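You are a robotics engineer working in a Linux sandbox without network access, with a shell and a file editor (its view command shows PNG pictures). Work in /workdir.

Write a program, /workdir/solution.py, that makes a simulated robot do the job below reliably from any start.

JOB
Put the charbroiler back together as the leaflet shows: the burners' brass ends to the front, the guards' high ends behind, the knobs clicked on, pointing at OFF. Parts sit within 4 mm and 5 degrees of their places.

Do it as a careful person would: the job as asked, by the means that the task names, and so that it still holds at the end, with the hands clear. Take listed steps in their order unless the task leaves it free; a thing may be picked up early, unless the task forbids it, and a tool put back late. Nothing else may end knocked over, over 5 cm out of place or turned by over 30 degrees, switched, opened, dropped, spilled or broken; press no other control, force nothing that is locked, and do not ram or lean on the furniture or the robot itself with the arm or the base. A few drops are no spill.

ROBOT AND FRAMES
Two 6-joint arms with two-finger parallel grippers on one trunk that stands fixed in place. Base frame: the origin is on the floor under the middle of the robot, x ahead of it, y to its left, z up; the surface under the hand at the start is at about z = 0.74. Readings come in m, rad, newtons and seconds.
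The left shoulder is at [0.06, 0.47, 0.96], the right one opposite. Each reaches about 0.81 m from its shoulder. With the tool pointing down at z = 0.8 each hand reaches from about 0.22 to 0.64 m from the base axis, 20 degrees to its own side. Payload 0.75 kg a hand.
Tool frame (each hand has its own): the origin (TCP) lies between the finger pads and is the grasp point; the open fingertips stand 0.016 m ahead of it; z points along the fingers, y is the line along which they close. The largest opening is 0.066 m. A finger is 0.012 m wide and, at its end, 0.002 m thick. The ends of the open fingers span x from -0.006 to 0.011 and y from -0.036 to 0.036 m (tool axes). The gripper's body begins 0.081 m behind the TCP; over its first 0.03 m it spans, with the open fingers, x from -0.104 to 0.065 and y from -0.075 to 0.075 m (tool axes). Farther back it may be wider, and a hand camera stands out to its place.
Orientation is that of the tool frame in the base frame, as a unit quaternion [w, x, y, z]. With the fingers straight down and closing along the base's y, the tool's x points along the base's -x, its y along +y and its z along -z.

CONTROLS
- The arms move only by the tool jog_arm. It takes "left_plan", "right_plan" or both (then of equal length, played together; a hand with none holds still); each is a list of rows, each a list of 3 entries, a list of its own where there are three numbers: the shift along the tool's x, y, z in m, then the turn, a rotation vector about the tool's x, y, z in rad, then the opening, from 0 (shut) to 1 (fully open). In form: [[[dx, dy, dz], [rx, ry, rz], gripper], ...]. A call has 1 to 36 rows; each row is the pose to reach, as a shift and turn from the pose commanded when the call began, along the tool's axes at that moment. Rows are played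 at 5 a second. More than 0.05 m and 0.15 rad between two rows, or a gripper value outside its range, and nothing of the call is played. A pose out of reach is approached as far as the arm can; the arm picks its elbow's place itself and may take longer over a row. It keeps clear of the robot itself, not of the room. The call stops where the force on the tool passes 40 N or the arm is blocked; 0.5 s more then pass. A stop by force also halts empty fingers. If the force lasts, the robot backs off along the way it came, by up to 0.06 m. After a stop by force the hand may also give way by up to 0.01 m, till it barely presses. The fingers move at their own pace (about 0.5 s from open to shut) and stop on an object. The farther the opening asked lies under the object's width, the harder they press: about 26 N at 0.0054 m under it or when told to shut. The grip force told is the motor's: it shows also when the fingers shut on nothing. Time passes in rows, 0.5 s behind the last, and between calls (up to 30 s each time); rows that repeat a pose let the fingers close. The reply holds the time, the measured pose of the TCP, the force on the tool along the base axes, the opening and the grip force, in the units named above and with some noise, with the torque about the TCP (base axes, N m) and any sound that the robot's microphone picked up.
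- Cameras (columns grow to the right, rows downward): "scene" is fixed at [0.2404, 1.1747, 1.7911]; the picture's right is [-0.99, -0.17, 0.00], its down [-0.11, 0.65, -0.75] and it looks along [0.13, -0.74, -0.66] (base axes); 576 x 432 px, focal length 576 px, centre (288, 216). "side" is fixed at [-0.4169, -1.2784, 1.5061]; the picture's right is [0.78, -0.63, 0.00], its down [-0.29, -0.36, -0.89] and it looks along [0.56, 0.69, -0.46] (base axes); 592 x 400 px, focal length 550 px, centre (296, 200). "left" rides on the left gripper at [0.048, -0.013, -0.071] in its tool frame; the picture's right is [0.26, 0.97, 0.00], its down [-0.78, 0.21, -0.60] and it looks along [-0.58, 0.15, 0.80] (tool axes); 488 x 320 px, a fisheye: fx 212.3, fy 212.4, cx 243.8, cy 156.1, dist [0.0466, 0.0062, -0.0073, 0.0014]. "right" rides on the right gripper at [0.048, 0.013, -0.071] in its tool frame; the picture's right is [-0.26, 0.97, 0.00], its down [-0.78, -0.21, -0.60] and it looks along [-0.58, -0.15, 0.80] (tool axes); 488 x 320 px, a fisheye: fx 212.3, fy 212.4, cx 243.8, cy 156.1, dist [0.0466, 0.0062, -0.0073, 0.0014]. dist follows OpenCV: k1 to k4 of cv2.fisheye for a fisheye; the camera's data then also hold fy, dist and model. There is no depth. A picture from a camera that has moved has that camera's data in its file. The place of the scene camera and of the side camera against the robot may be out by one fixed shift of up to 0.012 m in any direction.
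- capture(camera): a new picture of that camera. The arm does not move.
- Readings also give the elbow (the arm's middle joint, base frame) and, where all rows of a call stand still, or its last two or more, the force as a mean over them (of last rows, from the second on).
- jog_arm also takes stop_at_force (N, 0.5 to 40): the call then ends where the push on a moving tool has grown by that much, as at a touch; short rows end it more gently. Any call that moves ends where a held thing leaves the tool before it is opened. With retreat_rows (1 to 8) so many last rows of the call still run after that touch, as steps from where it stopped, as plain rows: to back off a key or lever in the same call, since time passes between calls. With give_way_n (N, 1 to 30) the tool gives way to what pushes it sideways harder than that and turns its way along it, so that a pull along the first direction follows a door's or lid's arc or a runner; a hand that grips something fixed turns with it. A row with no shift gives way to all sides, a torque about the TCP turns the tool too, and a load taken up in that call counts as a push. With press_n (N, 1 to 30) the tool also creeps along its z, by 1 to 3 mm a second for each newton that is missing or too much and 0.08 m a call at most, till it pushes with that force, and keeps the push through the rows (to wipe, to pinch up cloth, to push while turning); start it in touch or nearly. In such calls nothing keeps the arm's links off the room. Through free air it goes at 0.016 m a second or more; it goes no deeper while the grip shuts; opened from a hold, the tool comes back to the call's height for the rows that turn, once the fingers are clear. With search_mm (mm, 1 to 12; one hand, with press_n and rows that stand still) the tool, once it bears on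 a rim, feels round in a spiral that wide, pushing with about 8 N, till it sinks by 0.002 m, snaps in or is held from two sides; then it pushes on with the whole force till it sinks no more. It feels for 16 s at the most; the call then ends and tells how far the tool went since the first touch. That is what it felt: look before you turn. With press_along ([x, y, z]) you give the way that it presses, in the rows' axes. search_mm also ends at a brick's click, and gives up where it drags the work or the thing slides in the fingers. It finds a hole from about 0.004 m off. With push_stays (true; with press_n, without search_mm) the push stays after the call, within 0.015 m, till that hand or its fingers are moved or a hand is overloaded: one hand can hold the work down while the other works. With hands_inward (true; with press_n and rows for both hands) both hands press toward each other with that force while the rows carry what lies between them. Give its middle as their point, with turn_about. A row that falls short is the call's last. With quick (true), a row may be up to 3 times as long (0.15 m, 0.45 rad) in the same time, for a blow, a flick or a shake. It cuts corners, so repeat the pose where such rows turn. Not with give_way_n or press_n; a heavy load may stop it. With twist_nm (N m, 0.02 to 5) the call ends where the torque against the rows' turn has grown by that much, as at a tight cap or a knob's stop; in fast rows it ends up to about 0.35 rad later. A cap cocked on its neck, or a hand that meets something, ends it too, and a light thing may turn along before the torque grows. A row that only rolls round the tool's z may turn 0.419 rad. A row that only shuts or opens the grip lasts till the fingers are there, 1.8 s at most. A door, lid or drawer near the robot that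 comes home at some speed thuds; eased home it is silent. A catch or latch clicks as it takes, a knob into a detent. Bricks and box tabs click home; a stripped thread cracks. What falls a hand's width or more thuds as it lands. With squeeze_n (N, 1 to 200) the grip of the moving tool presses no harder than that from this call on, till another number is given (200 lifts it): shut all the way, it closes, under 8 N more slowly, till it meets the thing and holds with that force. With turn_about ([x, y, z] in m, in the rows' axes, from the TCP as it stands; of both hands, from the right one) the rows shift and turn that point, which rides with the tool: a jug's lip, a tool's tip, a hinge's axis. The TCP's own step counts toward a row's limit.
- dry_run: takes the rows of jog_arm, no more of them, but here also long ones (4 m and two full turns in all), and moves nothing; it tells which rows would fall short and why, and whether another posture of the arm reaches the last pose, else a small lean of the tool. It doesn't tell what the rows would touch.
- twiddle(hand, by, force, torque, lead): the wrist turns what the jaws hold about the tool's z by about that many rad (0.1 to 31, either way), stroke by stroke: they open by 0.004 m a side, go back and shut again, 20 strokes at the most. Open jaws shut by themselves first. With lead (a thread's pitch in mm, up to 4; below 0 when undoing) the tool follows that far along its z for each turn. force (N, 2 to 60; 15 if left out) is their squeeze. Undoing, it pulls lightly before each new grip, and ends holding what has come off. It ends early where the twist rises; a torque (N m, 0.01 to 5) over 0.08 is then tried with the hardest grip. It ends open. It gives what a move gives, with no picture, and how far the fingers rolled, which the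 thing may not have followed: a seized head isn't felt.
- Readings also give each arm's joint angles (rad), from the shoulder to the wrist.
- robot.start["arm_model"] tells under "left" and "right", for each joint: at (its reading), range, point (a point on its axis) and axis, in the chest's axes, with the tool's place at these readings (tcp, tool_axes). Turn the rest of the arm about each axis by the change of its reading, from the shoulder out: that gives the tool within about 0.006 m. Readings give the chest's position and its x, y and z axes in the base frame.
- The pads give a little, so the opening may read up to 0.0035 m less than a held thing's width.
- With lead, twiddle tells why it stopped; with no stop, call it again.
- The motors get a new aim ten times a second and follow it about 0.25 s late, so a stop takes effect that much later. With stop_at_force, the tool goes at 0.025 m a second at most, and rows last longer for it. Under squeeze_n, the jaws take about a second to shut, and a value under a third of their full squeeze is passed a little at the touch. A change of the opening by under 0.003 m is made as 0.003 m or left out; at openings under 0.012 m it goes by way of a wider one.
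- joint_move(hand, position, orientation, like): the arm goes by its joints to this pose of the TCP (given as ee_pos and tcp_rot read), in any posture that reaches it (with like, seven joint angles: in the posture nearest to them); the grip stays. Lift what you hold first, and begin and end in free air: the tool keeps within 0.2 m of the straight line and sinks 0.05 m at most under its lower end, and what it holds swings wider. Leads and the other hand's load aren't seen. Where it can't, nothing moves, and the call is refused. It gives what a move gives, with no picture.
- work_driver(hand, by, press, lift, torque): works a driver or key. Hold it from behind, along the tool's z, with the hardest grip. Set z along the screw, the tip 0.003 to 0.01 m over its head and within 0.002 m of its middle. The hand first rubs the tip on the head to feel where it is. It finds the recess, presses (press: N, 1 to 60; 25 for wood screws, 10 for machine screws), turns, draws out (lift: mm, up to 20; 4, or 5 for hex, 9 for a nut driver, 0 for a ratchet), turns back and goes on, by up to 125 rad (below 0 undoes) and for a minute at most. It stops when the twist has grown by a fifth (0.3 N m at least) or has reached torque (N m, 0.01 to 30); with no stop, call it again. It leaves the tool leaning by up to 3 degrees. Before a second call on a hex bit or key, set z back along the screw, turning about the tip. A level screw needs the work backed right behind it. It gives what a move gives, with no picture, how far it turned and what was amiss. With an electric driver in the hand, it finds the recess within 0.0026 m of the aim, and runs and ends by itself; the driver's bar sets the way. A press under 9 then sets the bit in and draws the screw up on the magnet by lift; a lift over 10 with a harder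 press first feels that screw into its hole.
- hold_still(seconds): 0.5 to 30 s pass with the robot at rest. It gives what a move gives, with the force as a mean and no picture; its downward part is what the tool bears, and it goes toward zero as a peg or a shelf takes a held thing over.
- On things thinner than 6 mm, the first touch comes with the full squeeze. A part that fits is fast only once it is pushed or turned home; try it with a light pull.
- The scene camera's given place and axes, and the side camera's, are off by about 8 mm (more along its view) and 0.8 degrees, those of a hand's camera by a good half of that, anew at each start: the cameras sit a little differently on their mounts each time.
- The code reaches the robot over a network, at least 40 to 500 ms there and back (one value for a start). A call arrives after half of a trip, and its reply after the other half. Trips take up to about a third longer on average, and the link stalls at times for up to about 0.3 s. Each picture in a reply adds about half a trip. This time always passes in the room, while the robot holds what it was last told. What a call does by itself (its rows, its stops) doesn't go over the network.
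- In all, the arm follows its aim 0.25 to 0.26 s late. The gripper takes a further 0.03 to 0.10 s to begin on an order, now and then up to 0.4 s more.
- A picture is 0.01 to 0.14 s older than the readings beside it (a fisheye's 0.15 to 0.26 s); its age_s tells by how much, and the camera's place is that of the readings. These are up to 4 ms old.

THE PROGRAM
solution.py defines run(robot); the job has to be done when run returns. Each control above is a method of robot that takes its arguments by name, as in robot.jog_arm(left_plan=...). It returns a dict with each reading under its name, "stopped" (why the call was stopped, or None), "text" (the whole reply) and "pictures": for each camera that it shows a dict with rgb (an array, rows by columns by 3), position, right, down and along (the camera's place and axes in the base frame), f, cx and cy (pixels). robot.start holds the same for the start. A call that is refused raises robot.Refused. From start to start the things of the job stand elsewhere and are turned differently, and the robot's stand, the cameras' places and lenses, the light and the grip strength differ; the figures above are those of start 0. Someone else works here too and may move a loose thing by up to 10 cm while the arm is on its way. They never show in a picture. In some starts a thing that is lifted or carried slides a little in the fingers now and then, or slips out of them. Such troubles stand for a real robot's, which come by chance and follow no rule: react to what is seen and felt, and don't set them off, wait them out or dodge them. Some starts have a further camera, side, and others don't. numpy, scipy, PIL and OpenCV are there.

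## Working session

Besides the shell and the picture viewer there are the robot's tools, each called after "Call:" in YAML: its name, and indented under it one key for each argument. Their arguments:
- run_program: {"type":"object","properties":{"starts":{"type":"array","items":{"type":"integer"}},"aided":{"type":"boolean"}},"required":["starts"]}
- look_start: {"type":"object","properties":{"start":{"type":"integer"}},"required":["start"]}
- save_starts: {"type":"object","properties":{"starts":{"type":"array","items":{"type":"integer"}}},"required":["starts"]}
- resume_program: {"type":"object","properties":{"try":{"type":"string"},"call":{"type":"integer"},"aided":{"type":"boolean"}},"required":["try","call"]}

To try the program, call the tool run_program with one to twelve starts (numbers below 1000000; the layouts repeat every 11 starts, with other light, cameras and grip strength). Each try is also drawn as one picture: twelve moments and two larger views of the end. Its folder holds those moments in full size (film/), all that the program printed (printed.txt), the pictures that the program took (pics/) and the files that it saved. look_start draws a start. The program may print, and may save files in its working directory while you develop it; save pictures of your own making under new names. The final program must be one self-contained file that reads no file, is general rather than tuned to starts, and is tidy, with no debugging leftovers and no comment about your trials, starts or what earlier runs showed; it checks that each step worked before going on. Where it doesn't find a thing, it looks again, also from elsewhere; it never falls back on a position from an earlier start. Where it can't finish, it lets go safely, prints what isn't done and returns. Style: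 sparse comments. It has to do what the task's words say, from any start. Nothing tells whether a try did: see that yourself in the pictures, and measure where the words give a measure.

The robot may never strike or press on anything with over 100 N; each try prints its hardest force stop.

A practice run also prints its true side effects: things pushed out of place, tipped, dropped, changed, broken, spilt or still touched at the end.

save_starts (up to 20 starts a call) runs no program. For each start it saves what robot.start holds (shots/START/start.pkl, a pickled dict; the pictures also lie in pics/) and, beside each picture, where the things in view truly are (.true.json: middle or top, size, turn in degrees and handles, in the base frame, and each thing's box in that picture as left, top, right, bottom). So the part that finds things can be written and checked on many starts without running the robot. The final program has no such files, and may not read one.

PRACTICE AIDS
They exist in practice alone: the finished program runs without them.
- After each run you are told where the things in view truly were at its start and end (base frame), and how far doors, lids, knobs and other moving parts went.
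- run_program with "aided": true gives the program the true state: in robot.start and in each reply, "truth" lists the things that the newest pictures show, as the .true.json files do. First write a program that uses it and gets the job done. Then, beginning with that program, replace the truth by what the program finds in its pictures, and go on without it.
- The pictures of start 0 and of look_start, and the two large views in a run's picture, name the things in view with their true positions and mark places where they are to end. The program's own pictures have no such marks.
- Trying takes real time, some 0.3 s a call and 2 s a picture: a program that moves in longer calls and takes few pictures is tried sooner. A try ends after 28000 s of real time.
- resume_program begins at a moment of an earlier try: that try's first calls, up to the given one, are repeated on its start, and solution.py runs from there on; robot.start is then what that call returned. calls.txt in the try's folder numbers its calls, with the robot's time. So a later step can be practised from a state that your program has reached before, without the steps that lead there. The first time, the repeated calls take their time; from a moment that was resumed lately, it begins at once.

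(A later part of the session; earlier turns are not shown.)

View /tmp/m139.png

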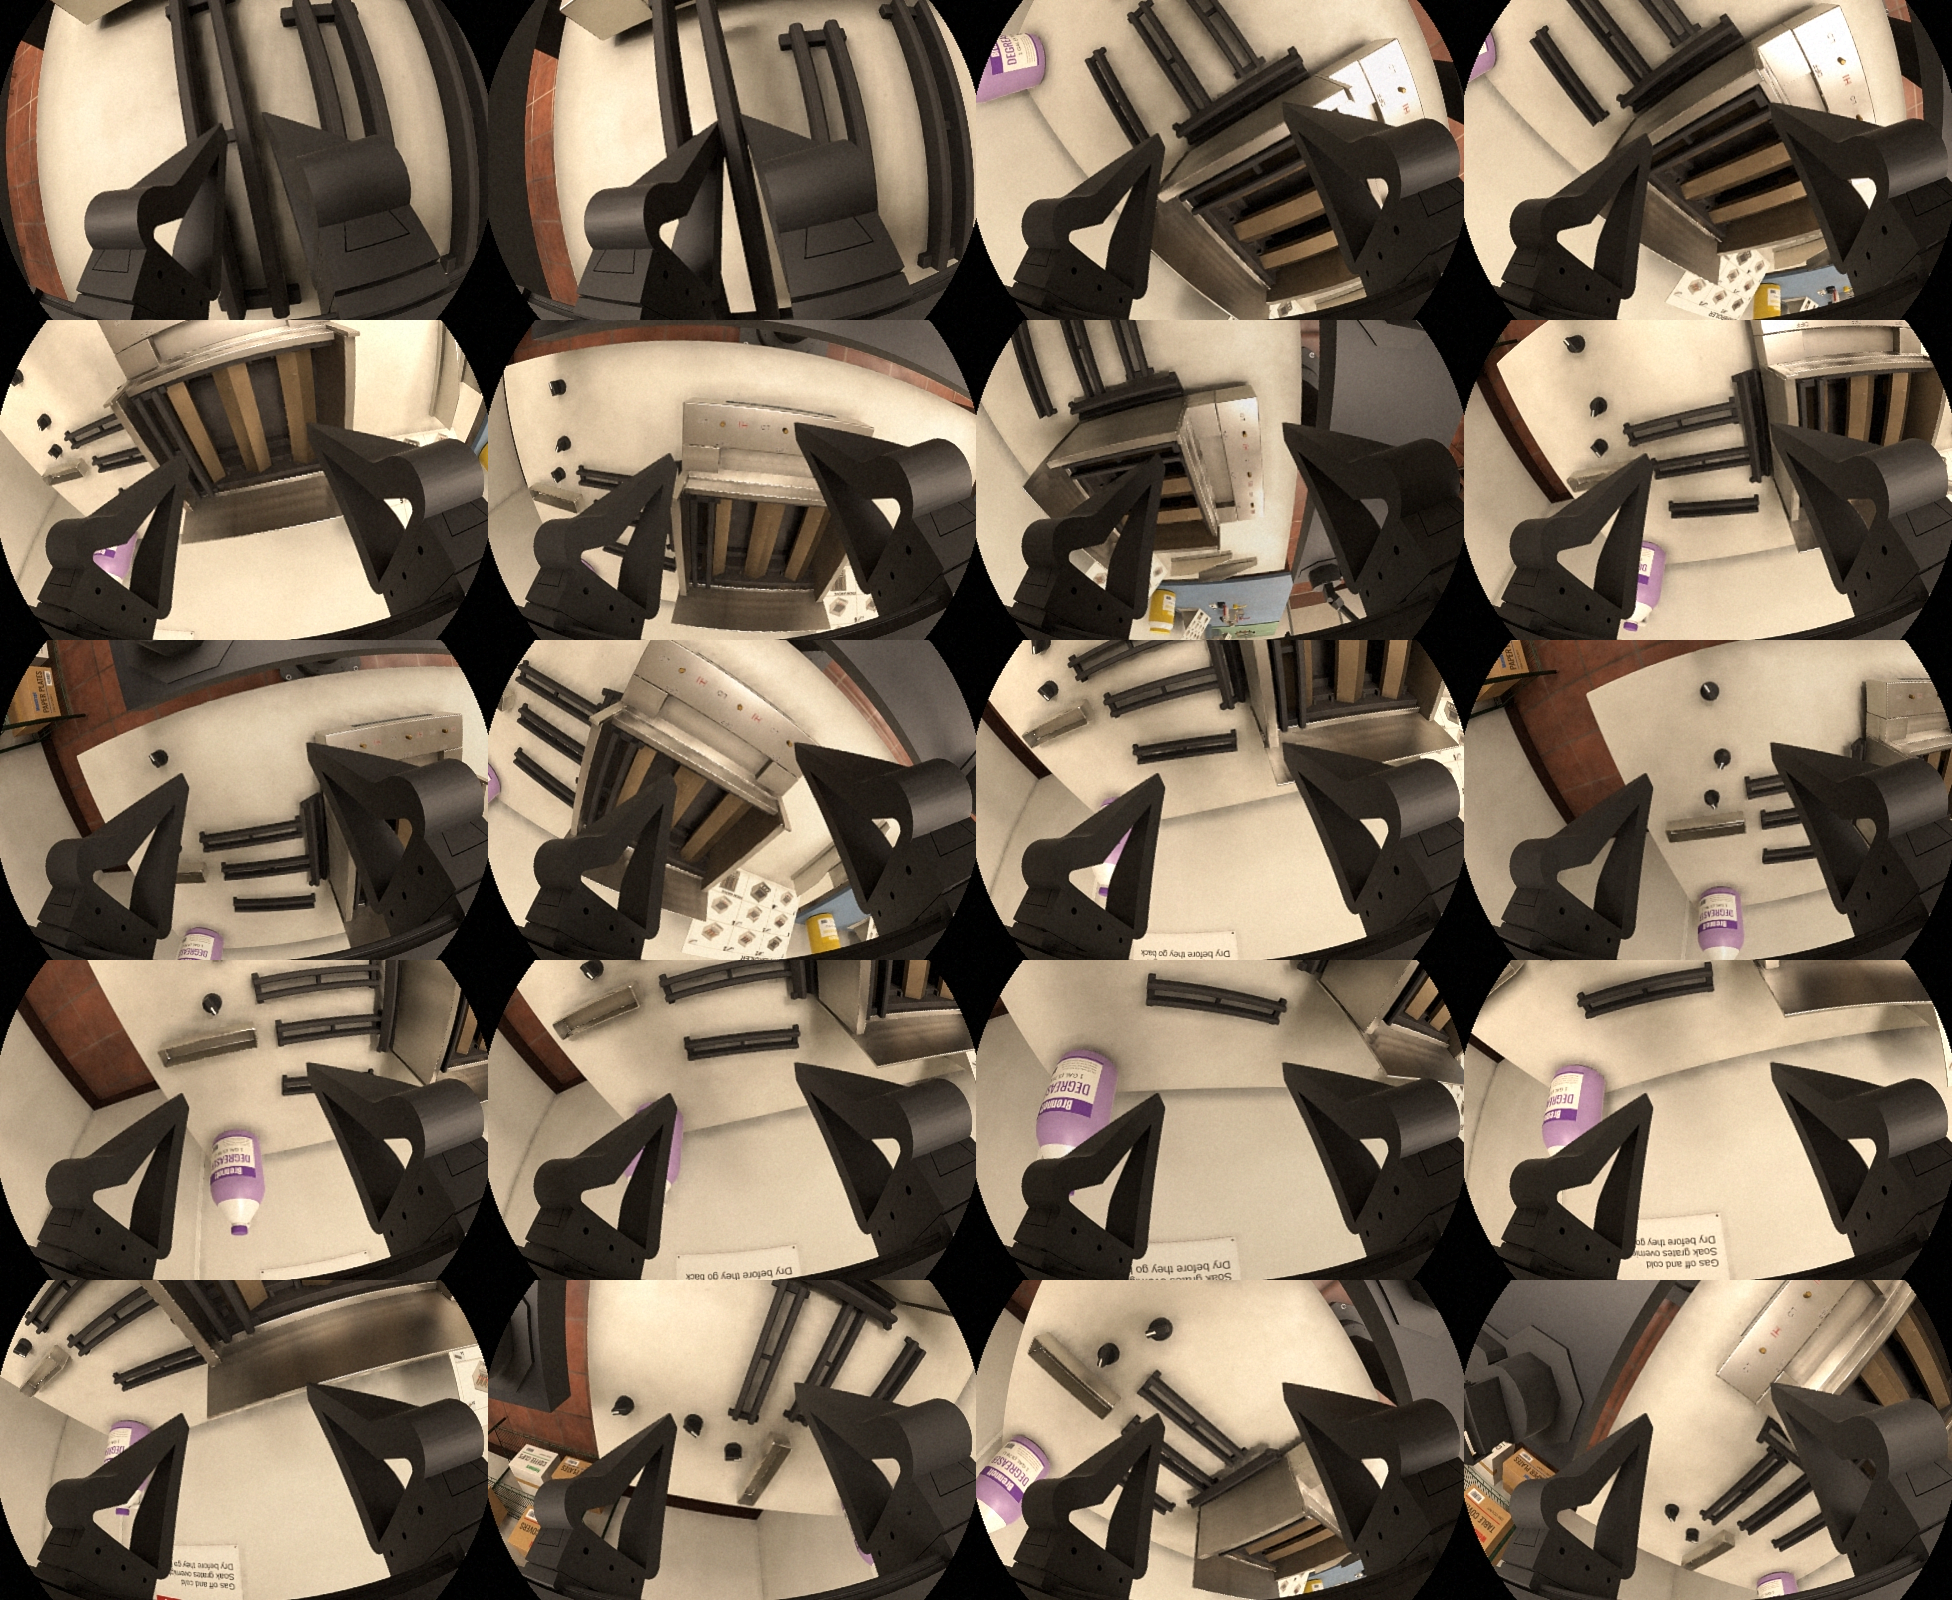

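View /tmp/ends.png

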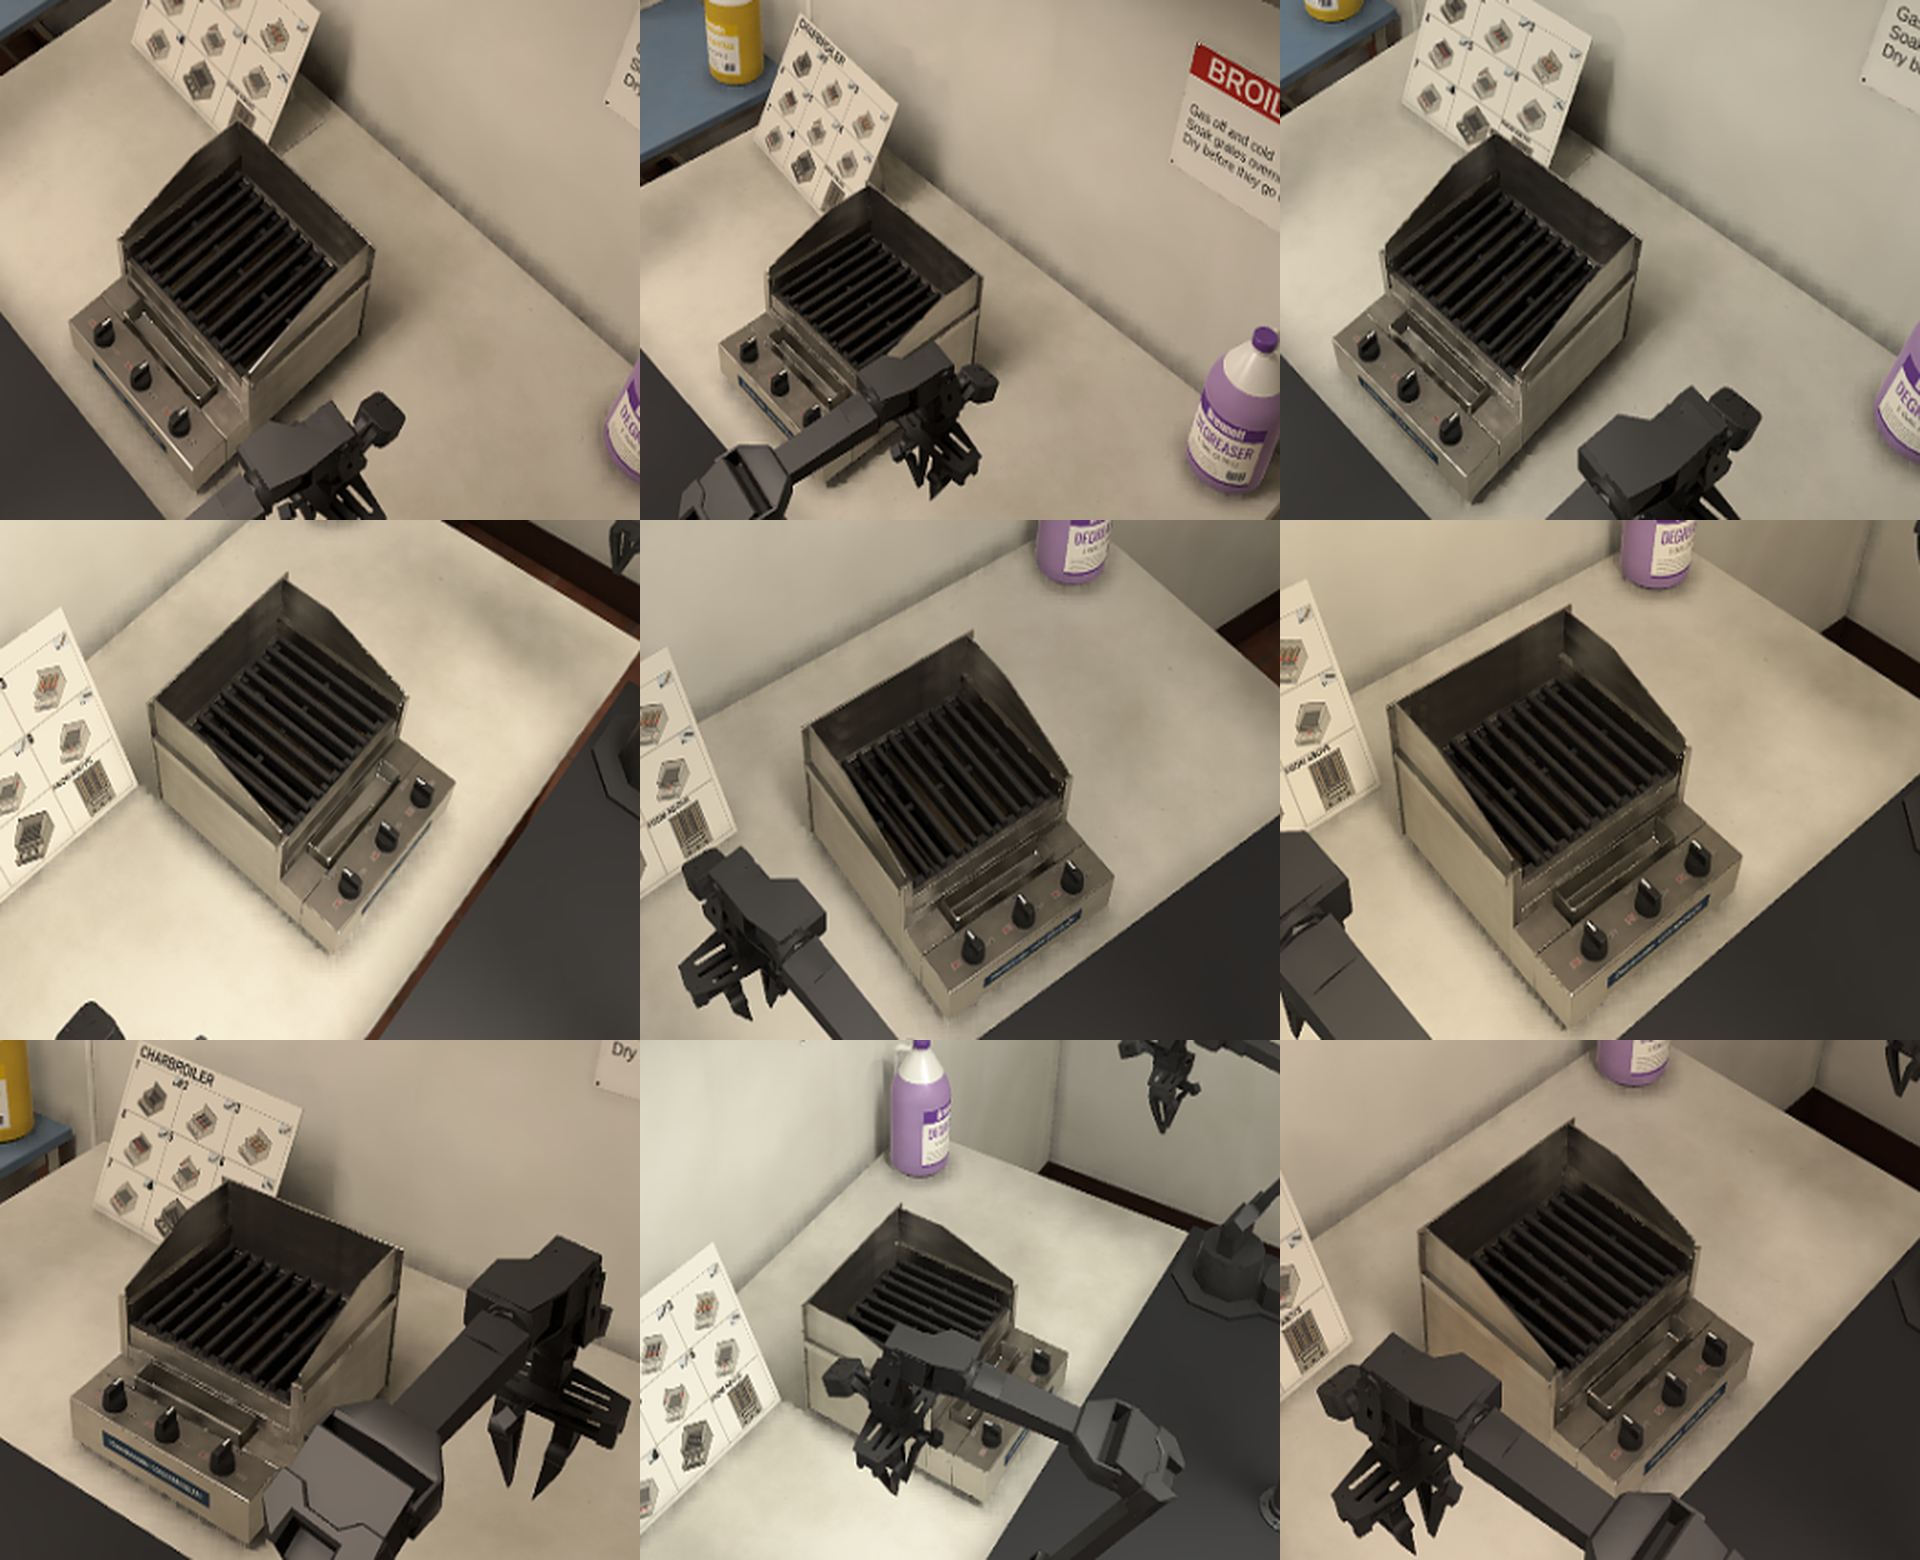

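```bash
cd /workdir && sed -n 1560,2080p solution.py
```

```text
        """How far the hand has room and strength to pitch its load either way."""
        arm = self.arm
        for k, side in enumerate(SIDES):
            for pitch in side * np.array([1, 2, 3, 4.5, 6]) * DEG:
                q = arm.joints(self.pose @ frame(2 * MM * UP, ry(pitch)) @ self.grasp)
                feasible = allowed(q, 0.04) and (arm.can_lift(q) or abs(pitch) < 2.5 * DEG)
                if not feasible or bench.room(arm, q, self.width, arm.part, reach=MM) < -MM:
                    break
                self.leeway[k] = pitch

    def eased(self, pose):
        """The given pose of the load, but for its roll and any swing that the hand cannot undo."""
        slip = self.grasp @ self.arm.held
        pitch = untwist(inv(self.pose) @ pose @ inv(slip))[4]
        return pose @ frame(R=ry(np.clip(pitch, *self.leeway) - pitch) @ rx(untwist(slip)[3]))

    def approach(self, kind, height):
        """The part's pose on its way down to here."""
        berth = self.spot.axes @ kind.berths[self.spot.seat] if self.spot.seat is not None and height > 26 * MM else 0
        return shifted(self.pose, height * UP + berth)

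    def rate(self, bench, part, slack):
        """Works out opening and hover, and tells how risky the stance is. With slack the hand may graze things."""
        arm, tool, seated = self.arm, self.pose @ self.grasp, self.spot.seat is not None
        postures = arm.joints(np.array([shifted(tool, h * MM * way_out(tool)) for h in (0, 12, 30)]))
        if not allowed(postures).all():
            return np.inf
        margin = 0.5 * MM - slack
        for gap in np.array([2.5, 3.5, 5] if part.kind is GRATE else [2.5, 3.5, 5, 7]) * MM:
            opening, room = min(self.width + 2 * gap, FULL_OPENING), gap
            for k, q in enumerate(postures):
                room = min(room, bench.room(arm, q, opening, part, reach=room) + (2.5 * MM if k == 0 else 0))
                if room <= margin:
                    break
            if room <= margin:
                break
            margin, self.opening = room, opening
        if self.opening is None:
            return np.inf
        raised = self.pose[2, 3] - self.spot.pose[2, 3]
        need = 6 * MM if seated else bench.gap(carry(self.pose, part.kind.points) + 12 * MM * UP, part, 8 * MM) - 2 * MM
        for hover in (part.kind.gates[0] + 14 * MM - raised if seated else 50 * MM) + np.arange(7) * 12 * MM:
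            q = arm.joints(self.approach(part.kind, hover) @ self.grasp)
            if allowed(q) and bench.room(arm, q, self.opening, part, inv(self.grasp), 7 * MM) > need - slack:
                self.hover = hover
                stranded = seated and part.kind is BURNER and effort(postures[0], part.kind.weight) > arm.stall - 0.003
                return (max(4 * MM - margin, 0) / (2 * MM)) ** 2 + 2.5 * stranded
        return np.inf


class Spot:
    """A place where a part may rest, with the cost of each way to lie there, arm and grasp."""

    def __init__(self, bench, weight, pose, ways, grasps, widths, seat=None):
        self.arms, self.pose, self.grasps, self.widths, self.seat = bench.arms, pose, grasps, widths, seat
        self.poses, self.axes = np.array([pose @ T for T, _ in ways]), bench.body[:3, :3]
        tools = self.poses[:, None] @ grasps
        own = np.array([np.broadcast_to(cost, len(grasps)) for _, cost in ways])
        own = np.where(self.blocked(bench.body, tools), np.inf, own)
        postures = np.stack([arm.joints(tools) for arm in self.arms], 1)
        self.cost = strain(postures) + own[:, None]
        self.least = self.cost.min(0)
        self.postures = np.take_along_axis(postures, self.cost.argmin(0)[None, ..., None], 0)[0]
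        self.weak = effort(self.postures, weight) > np.array([[arm.stall - 0.002] for arm in self.arms])
        self.stances = {}

    def leg(self, onward):
        """Costs of carrying the part on from here. An arm too weak to lift it can only reach farther out,
        and has little height for turning it round."""
        change = onward.postures - self.postures
        rise = np.maximum(-change[..., 1], 0)
        stuck = (rise > 0.07) | (self.pose[2, 3] < TABLE + 0.02)
        toil = np.where(stuck, np.inf, 1 + (rise / 0.025) ** 2 + 5 * (np.abs(change[..., 5]) > 2.8))
        return self.least + onward.least + (change[..., 5] / 4) ** 2 + np.where(self.weak, toil, 0)

    @staticmethod
    def blocked(body, tools):
        """A quick test for a hand in the robot's stand or in a side of the firebox."""
        corners = np.c_[HAND_CORNERS, np.ones(len(HAND_CORNERS))].T
        x, y, z = np.moveaxis((tools @ corners)[..., :3, :], -2, 0)
        stand = (x < STAND[0] + 10 * MM) & (np.abs(y) < STAND[1]) & (z < STAND[2] + 10 * MM)
        x, y, z = np.moveaxis((inv(body) @ tools @ corners)[..., :3, :], -2, 0) / MM
        wall = (np.abs(x) < 135) & (np.abs(y) > INNER - 2) & (np.abs(y) < OUTER + 2) & (z < WALL_TOP + 2)
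        return (stand | wall).any(-1)

    def stance(self, bench, part, slack, arm, grasp):
        """The best stance for an arm and grasp, or None if checking it has changed its cost."""
        key = self.cost[:, arm, grasp].argmin(), arm, grasp
        if key not in self.stances:
            self.stances[key] = Stance(self, self.poses[key[0]], self.arms[arm], self.grasps[grasp], self.widths[grasp])
            risk = self.stances[key].rate(bench, part, slack)
            if risk:
                self.cost[key] += risk
                self.least[arm, grasp] = self.cost[:, arm, grasp].min()
                return None
        return self.stances[key]


class Plan:
    """The cheapest way to bring a part to one of the given seats, directly or by way of a resting place.
    Without seats, the cheapest way to set it down."""
    RELAY, LIMIT = 2.5, 25

    def __init__(self, bench, part, seats, slack=0.0):
        self.bench, self.part = bench, part
        kind, arms = part.kind, bench.arms
        holder = next((arm for arm in arms if arm.part is part), None)
        grasps, widths, costs = kind.grasps, kind.widths, kind.grasp_costs
        if holder:
            grasps, widths = np.array([inv(holder.held), *grasps]), np.r_[holder.width, widths]
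            costs = np.r_[0, costs]
        shunned = {False: np.zeros((len(arms), len(grasps))), True: np.zeros((len(arms), len(grasps)))}
        for arm, grasp, seating in part.spoilt:
            alike = norm((grasps - grasp)[:, :3] / (0.5, 0.5, 0.5, 20 * MM), axis=(1, 2)) < 1
            for key in shunned if seating is None else [seating]:
                shunned[key][arms.index(arm)] += 3 * alike
        spot = lambda pose, ways, seat=None: Spot(bench, kind.weight, pose, ways, grasps, widths, seat)
        touch = carry(kind.grasps[len(kind.grasps) // 2], FINGERTIP)[2] + 4 * MM
        start = spot(part.pose, [(rolled(t, touch), self.tilt_cost(t, widths)) for t in kind.tilts])
        if holder:
            start.least[:] = np.inf
            start.least[arms.index(holder), 0] = 0
            start.postures[:], start.weak[:] = holder.q, not holder.can_lift(holder.q)
        ends = [spot(bench.body @ kind.seats[k], self.ways_in(grasps), k) for k in seats]
        relays = [spot(pose, [(np.eye(4), self.RELAY / 2 + cost)]) for pose, cost in self.shelves() if kind.upright is kind]
        if holder and part.home is not None:
            relays.append(spot(part.home, [(np.eye(4), self.RELAY)]))
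        routes = [(start, end) for end in ends or relays] + [(start, relay, end) for relay in relays for end in ends]
        self.cost, self.steps = np.inf, []
        queue = [(0, k) for k in range(len(routes))]
        while queue:
            spots = routes[queue[0][1]]
            legs = [a.leg(b) + costs + shunned[b.seat is not None] for a, b in zip(spots, spots[1:])]
            cost = sum(leg.min() for leg in legs)
            if cost > self.LIMIT + 6 * slack / MM:
                heapq.heappop(queue)
            elif cost > queue[0][0]:
                heapq.heapreplace(queue, (cost, queue[0][1]))
            else:
                choices = [np.unravel_index(leg.argmin(), leg.shape) for leg in legs]
                wanted = [(s, c) for k, c in enumerate(choices) for s in spots[k:k + 2]][bool(holder):]
                if all(s.stance(bench, part, slack, *c) for s, c in wanted[::-1]):
                    self.cost, self.steps = cost, [s.stance(bench, part, slack, *c) for s, c in wanted]
                    break

    @staticmethod
    def tilt_cost(tilt, widths):
        return np.where(widths * abs(tilt) > 13 * MM, np.inf, (tilt * (widths + 40 * MM) / (11 * MM)) ** 2)

    def ways_in(self, grasps):
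        """Ways to lie over a seat when let go. A knob is best pushed on by an upright hand."""
        kind, ways = self.part.kind, []
        for turn, (roll, shift, height) in itertools.product(kind.turns, kind.askew):
            T = frame((0, shift, 0), rx(roll)) @ turn
            cost = (roll / (9 * DEG)) ** 2 + (height / (10 * MM)) ** 2 + (height > 7 * MM) + (kind is KNOB) * 16 * grasps[:, 2, 0] ** 2
            ways.append((shifted(T, (height - carry(T, kind.shape.corners)[:, 2].min()) * UP), cost))
        return ways

    def shelves(self):
        kind = self.part.kind
        places = both_ways((50,) if kind is KNOB else (0, 35, 70))
        for y, yaw in itertools.product(places, range(0, 360, 90) if kind is KNOB else (90, 270)):
            pose = self.bench.body @ flat(kind.shelf, y * MM, yaw * DEG, LEDGE * MM)
            if self.bench.gap(carry(pose, kind.points) + 4 * MM * UP, self.part, 4 * MM) > 2 * MM:
                yield pose, (y / 70) ** 2 / 2


class Rake:
    """A way to draw a part that lies too far off, too near, or close by the firebox. Lengthwise it is gripped, if the hand reaches so far.
    Sideways the fingertips are set behind an edge of it: open ones keep it straight, shut ones reach farther."""
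    OPEN = [(56 * MM, 0, offset) for offset in (0, -15, 15)]
    SHUT = [(0, yaw, offset) for offset in (0, -40, 40, -80, 80) for yaw in (0, -20, 20)]

    def __init__(self, bench, part, berth):
        self.bench, self.part, self.daring, start = bench, part, berth < 0, part.pose
        self.arm = min(bench.arms, key=lambda arm: norm(arm.shoulder - start[:3, 3]))
        self.spare, self.need = min(self.gap(start) - MM, berth), self.awkward(start)
        swinging = part.kind is GRATE and (self.need > 0.15 or start[0, 3] < 0.26 or self.daring)
        sideways = [self.across, self.swing] if swinging else [self.across]
        if any(draw(start) for draw in sideways[::-1 if part.balks % 2 else 1]):
            return
        for draw, length in itertools.product(sideways, sorted(both_ways(range(3, 37, 3)), key=abs)):
            way = [start @ frame((0.01 * k * np.sign(length), 0, 0)) for k in range(abs(length) + 1)]
            near = self.awkward(way[-1]) < min(0.02, self.need - 0.01)
            if all(map(self.free, way)) and (near or draw(way[-1])) and self.tow(way):
                return
        self.tools = []

    def gap(self, place):
        return self.bench.gap(carry(place, self.part.kind.points) + 2 * MM * UP, self.part, 14 * MM)

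    def free(self, place):
        aside = np.abs(np.array([place[1, 3], self.part.pose[1, 3]]) - self.bench.body[1, 3])
        return aside[0] < max(aside[1] + 0.01, 0.55) and self.gap(place) > self.spare

    def awkward(self, place):
        far = norm((place[:3, 3] - self.arm.shoulder)[:2]) - (0.42 if self.part.kind is GRATE else 0.55)
        cramped = 0.09 - BODY.distance(carry(inv(self.bench.body), place[None, :3, 3] + 0.11 * UP))[0]
        return max(far, 0) + max(0.31 - place[0, 3], 0) + max(cramped, 0)

    def extended(self, start, step, count=60):
        """The places that repeating a step leads through, as long as they are free and ever handier."""
        way = [start]
        while len(way) < count and self.awkward(way[-1] @ step) < self.awkward(way[-1]) and self.free(way[-1] @ step):
            way.append(way[-1] @ step)
        return way

    def swing(self, start):
        """Draws one end of a grate round the other by its tab, which holds however far the fingers lean."""
        holds, least, self.opening = GRATE.tows, np.inf, GRATE.tow_opening
        for end, side, flip in itertools.product(SIDES, repeat=3):
            pivot = frame((-end * GRATE_FOOT * MM, 0, 0))
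            way = self.extended(start, pivot @ frame(R=rz(side * 3 * DEG)) @ inv(pivot), 18)[:-2]
            if len(way) > 10 and self.awkward(way[-1]) < self.need - 0.025 and self.gap(way[-1]) > 13 * MM:
                tabs = holds[(end * holds[:, 0, 3] > 0) & (flip * holds[:, 0, 1] > 0.9)]
                cost, tools = self.follow(self.sampled(way), tabs, self.opening)
                if cost + 100 * self.awkward(way[-1]) < least:
                    least = cost + 100 * self.awkward(way[-1])
                    self.places, self.tools, self.gripping = self.sampled(way), tools, True
        return least < np.inf

    @staticmethod
    def sampled(way):
        return np.array(way[:-1:3] + way[-1:])

    def clear(self, q, opening):
        guarded = (13 if self.daring else 20) * MM
        return self.bench.room(self.arm, q, opening, self.part, None, 3 * MM, TABLE - 4 * MM, guarded) > 2.5 * MM

    def tow(self, way):
        kind, places = self.part.kind, self.sampled(way)
        holds, opening = kind.tows, kind.tow_opening
        levers = (holds @ PADS)[:, 0, 3] * (0.3 + abs(unit((way[-1] - way[0])[:3, 3]) @ way[0][:3, 1]))
        costs = np.mean([strain(self.arm.joints(place @ holds)) for place in places], 0)
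        costs += 3 * (1 + holds[:, 2, 2]) + (levers / 0.04) ** 2 + 9 * Spot.blocked(self.bench.body, way[0] @ holds)
        order = np.argsort(costs + (2 + 8 * self.part.balks) * holds[:, 2, 1] ** 2)
        for k in order[costs[order] < (16 if self.daring else 7)][:350]:
            tools = places @ holds[k]
            if all(self.clear(q, opening) for q in self.arm.joints(tools)):
                # Slanted fingers ride up on the part unless they bear down a little.
                tools[1:, 2, 3] -= 9 * MM * abs(holds[k, 2, 1])
                self.places, self.tools, self.opening, self.gripping = places, list(tools), opening, True
                return True
        return False

    def across(self, start):
        ways = []
        for side, slant in itertools.product(SIDES, both_ways((0, 15, 30))):
            way = self.extended(start, frame(rz(slant * DEG) @ (0, side * 0.01, 0)))
            if self.awkward(way[-1]) < min(0.06, self.need - 0.01):
                ways.append((self.awkward(way[-1]) + abs(slant) / 3000, side, way))
        ways.sort(key=lambda w: w[0])
        hooking = self.part.kind is RADIANT
        return (any(self.tow(way[:count]) for count in ((40,) if hooking else (40, 22, 15, 9)) for _, _, way in ways)
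                or hooking and any(self.choose(way, side, self.OPEN) for _, side, way in ways)
                or hooking and any(self.choose(way[:6], side, self.SHUT) for _, side, way in ways))

    def choose(self, way, side, styles):
        self.places, self.gripping = self.sampled(way), False
        for self.opening, yaw, offset in styles:
            hooks = [frame((offset * MM, 0, 0)) @ self.hooks(side, self.opening, yaw + turn) for turn in (90, 270)]
            self.tools = min((self.follow(self.places, poses, self.opening) for poses in hooks), key=lambda f: f[0])[1]
            if self.tools:
                return True
        return False

    def hooks(self, side, opening, yaw):
        """Tool poses with the fingertips just behind the part, one for each lean."""
        shape, fingers, poses = self.part.kind.shape, np.vstack(fingers_at(opening, FINGER_EDGES)), []
        for lean in range(-45, 46, 3):
            R = rz(yaw * DEG) @ ry(lean * DEG) @ DOWN
            x, y, z = R @ fingers[fingers[:, 2] > 14.5 * MM].T
            pose = frame((-x.mean(), -side * (shape.high[1] + 3.5 * MM + (y * side).max()), 5 * MM - z.min()), R)
            if shape.distance(carry(pose, np.vstack([*fingers_at(opening), PALM_POINTS]))).min() > -4 * MM:
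                poses.append(pose)
        return np.array(poses)

    def follow(self, places, hooks, opening):
        total, tools = 0, []
        for place in places:
            postures = self.arm.joints(place @ hooks)
            costs = strain(postures) + 40 * (1 + hooks[:, 2, 2])
            k = next((k for k in np.argsort(costs) if costs[k] < np.inf and self.clear(postures[k], opening)), None)
            if k is None:
                return np.inf, []
            total, tools = total + costs[k] / len(places), tools + [place @ hooks[k]]
        return total, tools


class Flip:
    """A way to right a radiant that lies on its back. It is drawn up by one end, in a grip light enough to let it
    swing, and laid down the other way on a free piece of the table."""
    LENGTH = RADIANT.shape.high[0] + RADIANT_END * MM

    def __init__(self, bench, part, slack):
        self.bench, self.part, self.slack, self.tools, kind = bench, part, slack, [], part.kind
        costs = kind.grasp_costs + ((part.pose @ kind.grasps)[:, 2, 3] - TABLE) / (20 * MM)
        spot = Spot(bench, kind.weight, part.pose, [(np.eye(4), costs)], kind.grasps, kind.widths)
        while not self.tools and spot.least.min() < 20:
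            choice = np.unravel_index(spot.least.argmin(), spot.least.shape)
            self.stance = spot.stance(bench, part, slack, *choice)
            if self.stance:
                self.lay_out(self.stance.pose @ self.stance.grasp @ PADS)
                spot.least[choice] = np.inf

    def clear(self, tools):
        arm, width = self.stance.arm, self.stance.opening
        room = lambda q: self.bench.room(arm, q, width, self.part, None, 5 * MM, TABLE - 6 * MM)
        return all(allowed(q) and room(q) > 2 * MM - self.slack for q in arm.joints(tools))

    def lifts(self, start):
        """Where to draw the end up to, with the hand's lean there and the spots to stand the other end on:
        close by, or else beyond the firebox's wall."""
        top, arm = start + (self.LENGTH + 25 * MM) * UP, self.stance.arm
        yield top, 0, top[:2] + list(itertools.product((-0.07, 0, 0.07), repeat=2))
        feet = np.array(list(itertools.product((0.3, 0.38, 0.46, 0.54), (0.24, 0.32, 0.4, 0.48)))) * (1, np.sign(arm.shoulder[1]))
        for pull, lean in itertools.product((0, 0.06, 0.12, 0.18), (0, 20, -20, 40, -40)):
            yield np.r_[start[:2] + pull * unit((arm.shoulder - start)[:2]), TABLE + 0.19 + self.LENGTH], lean, feet

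    def hand(self, point, yaw, lean):
        return frame(point, rz(yaw) @ ry(-lean * DEG) @ rz(self.facing) @ DOWN) @ inv(PADS)

    def lay_out(self, pads):
        heading, start, tried = yaw_of(self.part.pose) + np.pi * (self.stance.grasp[0, 3] < 0), pads[:3, 3], 0
        self.facing = np.pi * (pads[:3, 1] @ rz(heading)[:, 1] < 0)
        for top, lean, feet in self.lifts(start):
            turn = untwist(inv(pads) @ self.hand(top, heading, lean) @ PADS)[3:]
            rise = [frame(start + (top - start) * share ** np.array([2.5, 2.5, 1]), pads[:3, :3] @ rot(turn * share ** (1 if lean else 2)))
                    @ inv(PADS) for share in (0.06, 0.25, 0.5, 0.75, 1)]
            if self.clear(np.array(rise)):
                self.lay_down(rise, np.r_[top, heading, lean], feet)
                tried += 1
            if self.tools or tried > 1:
                return

    def lay_down(self, rise, hanging, feet):
        options = []
        for (x, y), turn, last in itertools.product(feet, range(-180, 180, 30), (32, 8)):
            foot, distance = flat(x, y, hanging[3] + turn * DEG, TABLE), norm(hanging[:2] - (x, y))
            way = np.linspace(hanging, (x, y, hanging[2], hanging[3] + turn * DEG, 32), int(distance / 0.1) + 2)[1:]
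            arc = [carry(foot, np.array([-np.sin(a), 0, 0.05 + 0.925 * np.cos(a)]) * self.LENGTH) for a in np.arange(7) * 15 * DEG]
            tools = np.array(rise + [self.hand(stop[:3], *stop[3:]) for stop in way]
                             + [self.hand(point, yaw_of(foot), lean) for point, lean in zip(arc, np.interp(range(7), (3, 6), (32, last)))])
            postures = self.stance.arm.joints(tools)
            cost = strain(postures[len(rise):]).max() + np.abs(np.diff(postures, axis=0)).max() + 10 * distance
            options.append((cost, foot @ frame(RADIANT.shape.low * (1, 0, 0)), tools))
        for cost, place, tools in sorted(options, key=lambda option: option[0]):
            P = carry(place, np.vstack([RADIANT.points, RADIANT.points + (0.04, 0, 0)])) + 2 * MM * UP
            free = lambda: P[:, 0].min() > 0.22 and self.bench.bounds(P) > 0 and self.bench.gap(P, self.part) > 15 * MM - 3 * self.slack
            if cost < 12 and free() and self.clear(tools[len(rise):]):
                self.place, self.tools = place, list(tools)
                return


def find_route(bench, arm, goal, margin=20 * MM):
    """Joint angles that take the hand and its load to the goal, up and over what is in the way."""
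    room = lambda q, reach: bench.room(arm, q, arm.opening, arm.part, arm.held, reach)
    stop = lambda q: (q, arm.tool(q)[:3, 3], room(q, margin) - 1.5 * MM)

    def free(a, b):
        length = arm.stride(a[0], b[0])
        widening = 0.15 * (length > 70 * MM)
        if b[0][1] < a[0][1] - 0.004 and not (arm.can_lift(a[0]) and arm.can_lift(b[0])):
            return False
        spans = [(0, length)]
        for low, high in spans:
            middle = (low + high) / 2
            q = a[0] + (b[0] - a[0]) * middle / max(length, MM)
            place = arm.tool(q)[:3, 3]
            need = min(margin, *(least + widening * norm(place - p) for _, p, least in (a, b)))
            spare = room(q, need + 30 * MM) - need
            if spare < 0:
                return False
            step = max(spare, 5 * MM)
            spans += [span for span in ((low, middle - step), (middle + step, high)) if span[0] < span[1]]
        return True

    def ladder(q, climbing):
        rungs = [stop(q)]
        for _ in range(8):
            last, tool = rungs[-1][0], shifted(arm.tool(rungs[-1][0]), 30 * MM * UP)
            wrist = tool[:3, 3] - HAND * tool[:3, 2] - arm.shoulder
            q = arm.joints(shifted(tool, -unit(wrist) * max(norm(wrist) - 0.585, 0)))
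            if (q[1] < last[1]) == climbing and not (arm.can_lift(last) and arm.can_lift(q)):
                q = with_shoulder(last, last[1], 30 * MM)
            rung = stop(q)
            if not allowed(q, 0.1) or not 0.01 < np.abs(q - last).max() < 1 or rung[2] < min(rungs[0][2], 4 * MM):
                break
            if not (free(rungs[-1], rung) if climbing else free(rung, rungs[-1])):
                break
            rungs.append(rung)
        return rungs

    def drawn_in(q, radius, height):
        tool = arm.tool(q)
        wrist = (tool[:3, 3] - HAND * tool[:3, 2] - arm.shoulder) * (1, 1, 0)
        return arm.joints(shifted(tool, wrist * min(radius / norm(wrist) - 1, 0) + (height - tool[2, 3]) * UP))

    def ways(i, j):
        """Hubs to go by between two rungs, with what they cost. A load is carried low, so that it cannot fall far."""
        (a, here, _), (b, there, _) = out[i], back[j]
        top, steps = max(here[2], there[2]), 0.005 * (i + j)
        yield steps + top * bool(arm.part), i, j, []
        for shares in ((0.5,), (0.25, 0.75), (0, 1)):
            between = [a + (b - a) * share for share in shares]
            yield steps + len(shares) + 1, i, j, [np.r_[q[0], 0.1, 1.4, q[3:]] for q in between]
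            if arm.part and all(k + 1 == len(rungs) or rungs[k + 1][1][2] > top + 15 * MM for k, rungs in ((i, out), (j, back))):
                for radius in (0.5, 0.41, 0.32):
                    cost = steps + top + 0.01 * len(shares) + (0.55 - radius) / 5
                    yield cost, i, j, [drawn_in(q, radius, top) for q in between]

    if goal[1] < arm.q[1] and not arm.can_lift(arm.q):
        goal = with_shoulder(goal, arm.q[1], 0)
    if free(stop(arm.q), stop(goal)):
        return [goal]
    out, back = ladder(arm.q, True), ladder(goal, False)
    for _, i, j, hubs in sorted((way for i, j in np.ndindex(len(out), len(back)) for way in ways(i, j)), key=lambda w: w[0]):
        if all(map(allowed, hubs)):
            stops = [out[i], *map(stop, hubs), back[j]]
            if all(hub[2] > 0.8 * margin for hub in stops[1:-1]) and all(map(free, stops, stops[1:])):
                # Stopping twice at a corner keeps the arm from cutting it.
                return [q for q, _, _ in out[1:i + 1] + stops[i == 0:] + back[:j + 1][::-1]]
    if margin > 10 * MM:
        return find_route(bench, arm, goal, margin / 2)
    rng = np.random.default_rng(int(1e4 * norm(arm.q)))
    for _ in range(400):
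        i, j = rng.integers(len(out)), rng.integers(len(back))
        shares = np.clip(rng.uniform(-0.5, 1.5, 6), 0, 1)
        hub = stop(out[i][0] + (back[j][0] - out[i][0]) * shares + rng.normal(0, (0.2, 0, 0.1, 0, 0.15, 0)))
        if allowed(hub[0]) and hub[2] > 0.8 * margin and free(out[i], hub) and free(hub, back[j]):
            return [q for q, _, _ in out[1:i + 1] + [hub, hub] + back[:j + 1][::-1]]
    raise Halted(f'the {arm.hand} arm has no clear way')


def viewpoints(bench, arm, part):
    """Postures near the present one, first those from which the camera would place a part's ends best."""
    tool, shape, rated = arm.tool(), part.kind.shape, []
    pic = Picture(bench.robot.start['pictures'][arm.hand])
    bench.hide_fingers(pic, arm)
    axes = rz(yaw_of(tool))
    ends = np.vstack([adjoint(frame(-end))[:3] for end in part.kind.ends(np.eye(4))])
    for away, aside, up, tip in itertools.product((0, 60, 120), (0, -70, 70), (0, 50), (0, -15, 15)):
        q = arm.joints(shifted(tool, axes @ (away, aside, up) * MM) @ frame(R=ry(tip * DEG)))
        if allowed(q, -0.05) and bench.room(arm, q, arm.opening) > 12 * MM:
            into = inv(arm.camera(q))
            edges = Edges(pic, shape, into @ part.pose, [(BODY, into @ bench.body)], spacing=8)
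            if len(edges) > 15:
                info = edges.J.T @ (edges.J * edges.weights(0, np.full(len(edges), 0.3), 1)[:, None])
                doubt = np.trace(ends @ np.linalg.inv(info + np.linalg.inv(spread(5, 3))) @ ends.T) ** 0.5
                rated.append((doubt / MM + 0.1 * strain(q) + arm.stride(arm.q, q), q))
    return spaced(arm, rated)


def side_views(bench, arm, part, yaws, leans, distances):
    """Postures from which the camera sees a part's whole length from the side. Earlier values are preferred."""
    target, rated = carry(part.pose, (part.kind.shape.low + part.kind.shape.high) / 2), []
    for (i, yaw), (j, lean), (k, distance) in itertools.product(*map(enumerate, (yaws, leans, distances))):
        turn = rz(yaw * arm.side * DEG)
        R = turn @ ry(-lean * DEG) @ DOWN
        camera = target + distance * turn @ ry(-(lean + 12) * DEG) @ UP
        q = arm.joints(frame(camera - R @ arm.mount[:3, 3], R))
        if allowed(q) and bench.room(arm, q, FULL_OPENING) > 20 * MM:
            rated.append((strain(q) + 0.5 * i + j + 0.6 * k, q))
    return spaced(arm, rated)


def spaced(arm, rated):
    chosen = []
    for _, q in sorted(rated, key=lambda r: r[0]):
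        if all(norm(arm.camera(q)[:3, 3] - arm.camera(other)[:3, 3]) > 55 * MM for other in chosen):
            chosen.append(q)
    return chosen or [arm.q]


# ---------------------------------------------------------------- the job

# Hand poses as x, y (to the hand's own side), z, yaw and forward lean.
PARK = (0.26, 0.50, 1.08, 0, 0)
SURVEY = ((0.33, 0.14, 1.06, -50, 0), (0.44, 0.10, 1.08, 0, 10), (0.30, 0.20, 1.06, -20, -10),
          (0.36, 0.36, 1.08, -95, 5), (0.56, 0.34, 1.08, 0, 15), (0.42, 0.38, 1.08, 0, 0),
          (0.28, 0.40, 1.08, 0, -15), (0.30, 0.62, 1.08, 0, -5), (0.48, 0.62, 1.08, 0, 10), (0.60, 0.46, 1.08, 0, 15))
FARTHER = ((0.66, 0.50, 1.03, -20, 25), (0.67, 0.36, 1.05, 0, 30), (0.62, 0.22, 1.07, 10, 30),
           (0.45, 0.45, 1.0, 60, 0), (0.36, 0.55, 1.0, -60, 0), (0.30, 0.28, 1.02, 40, -10))
# Yaws, leans and distances from which a guard or a trough shows how high it lies.
ASPECTS = {GUARD: ((-90, -75, -60), (43, 33, 53), (0.35, 0.41, 0.47, 0.53)),
           TROUGH: ((0, -20, 20), (33, 23), (0.2, 0.25))}


def posture(arm, x, y, z, yaw, lean):
    return arm.joints(frame((x, y * arm.side, z), rz(yaw * arm.side * DEG) @ ry(-lean * DEG) @ DOWN))


class Job:
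    def __init__(self, robot):
        self.bench = Bench(robot)

    def holder(self):
        return next((arm for arm in self.bench.arms if arm.part), None)

    def other(self, arm):
        return self.bench.arms[arm is self.bench.arms[0]]

    def loose(self, kind):
        return [part for part in self.bench.parts if part.kind.upright is kind and part.seat is None]

    def free_seats(self, kind):
        """The seats to fill next: from the sides to the middle, which leaves the hand most room."""
        free = [k for k in range(len(kind.seats)) if all(p.seat != k for p in self.bench.parts if p.kind is kind)]
        return [k for k in free if kind in (KNOB, ROLLED) or k // 2 == free[0] // 2]

    def first_step(self, part, *options):
        """How the first workable plan begins. Each option gives the seats to aim for and the slack in mm."""
        plans = (Plan(self.bench, part, seats, slack * MM) for seats, slack in options)
        return next((plan.steps[0] for plan in plans if plan.steps), None)

    # getting about

    def travel(self, arm, q):
        arm.anchor()
        if q[1] < arm.q[1] - 0.03:
            arm.heave()
```

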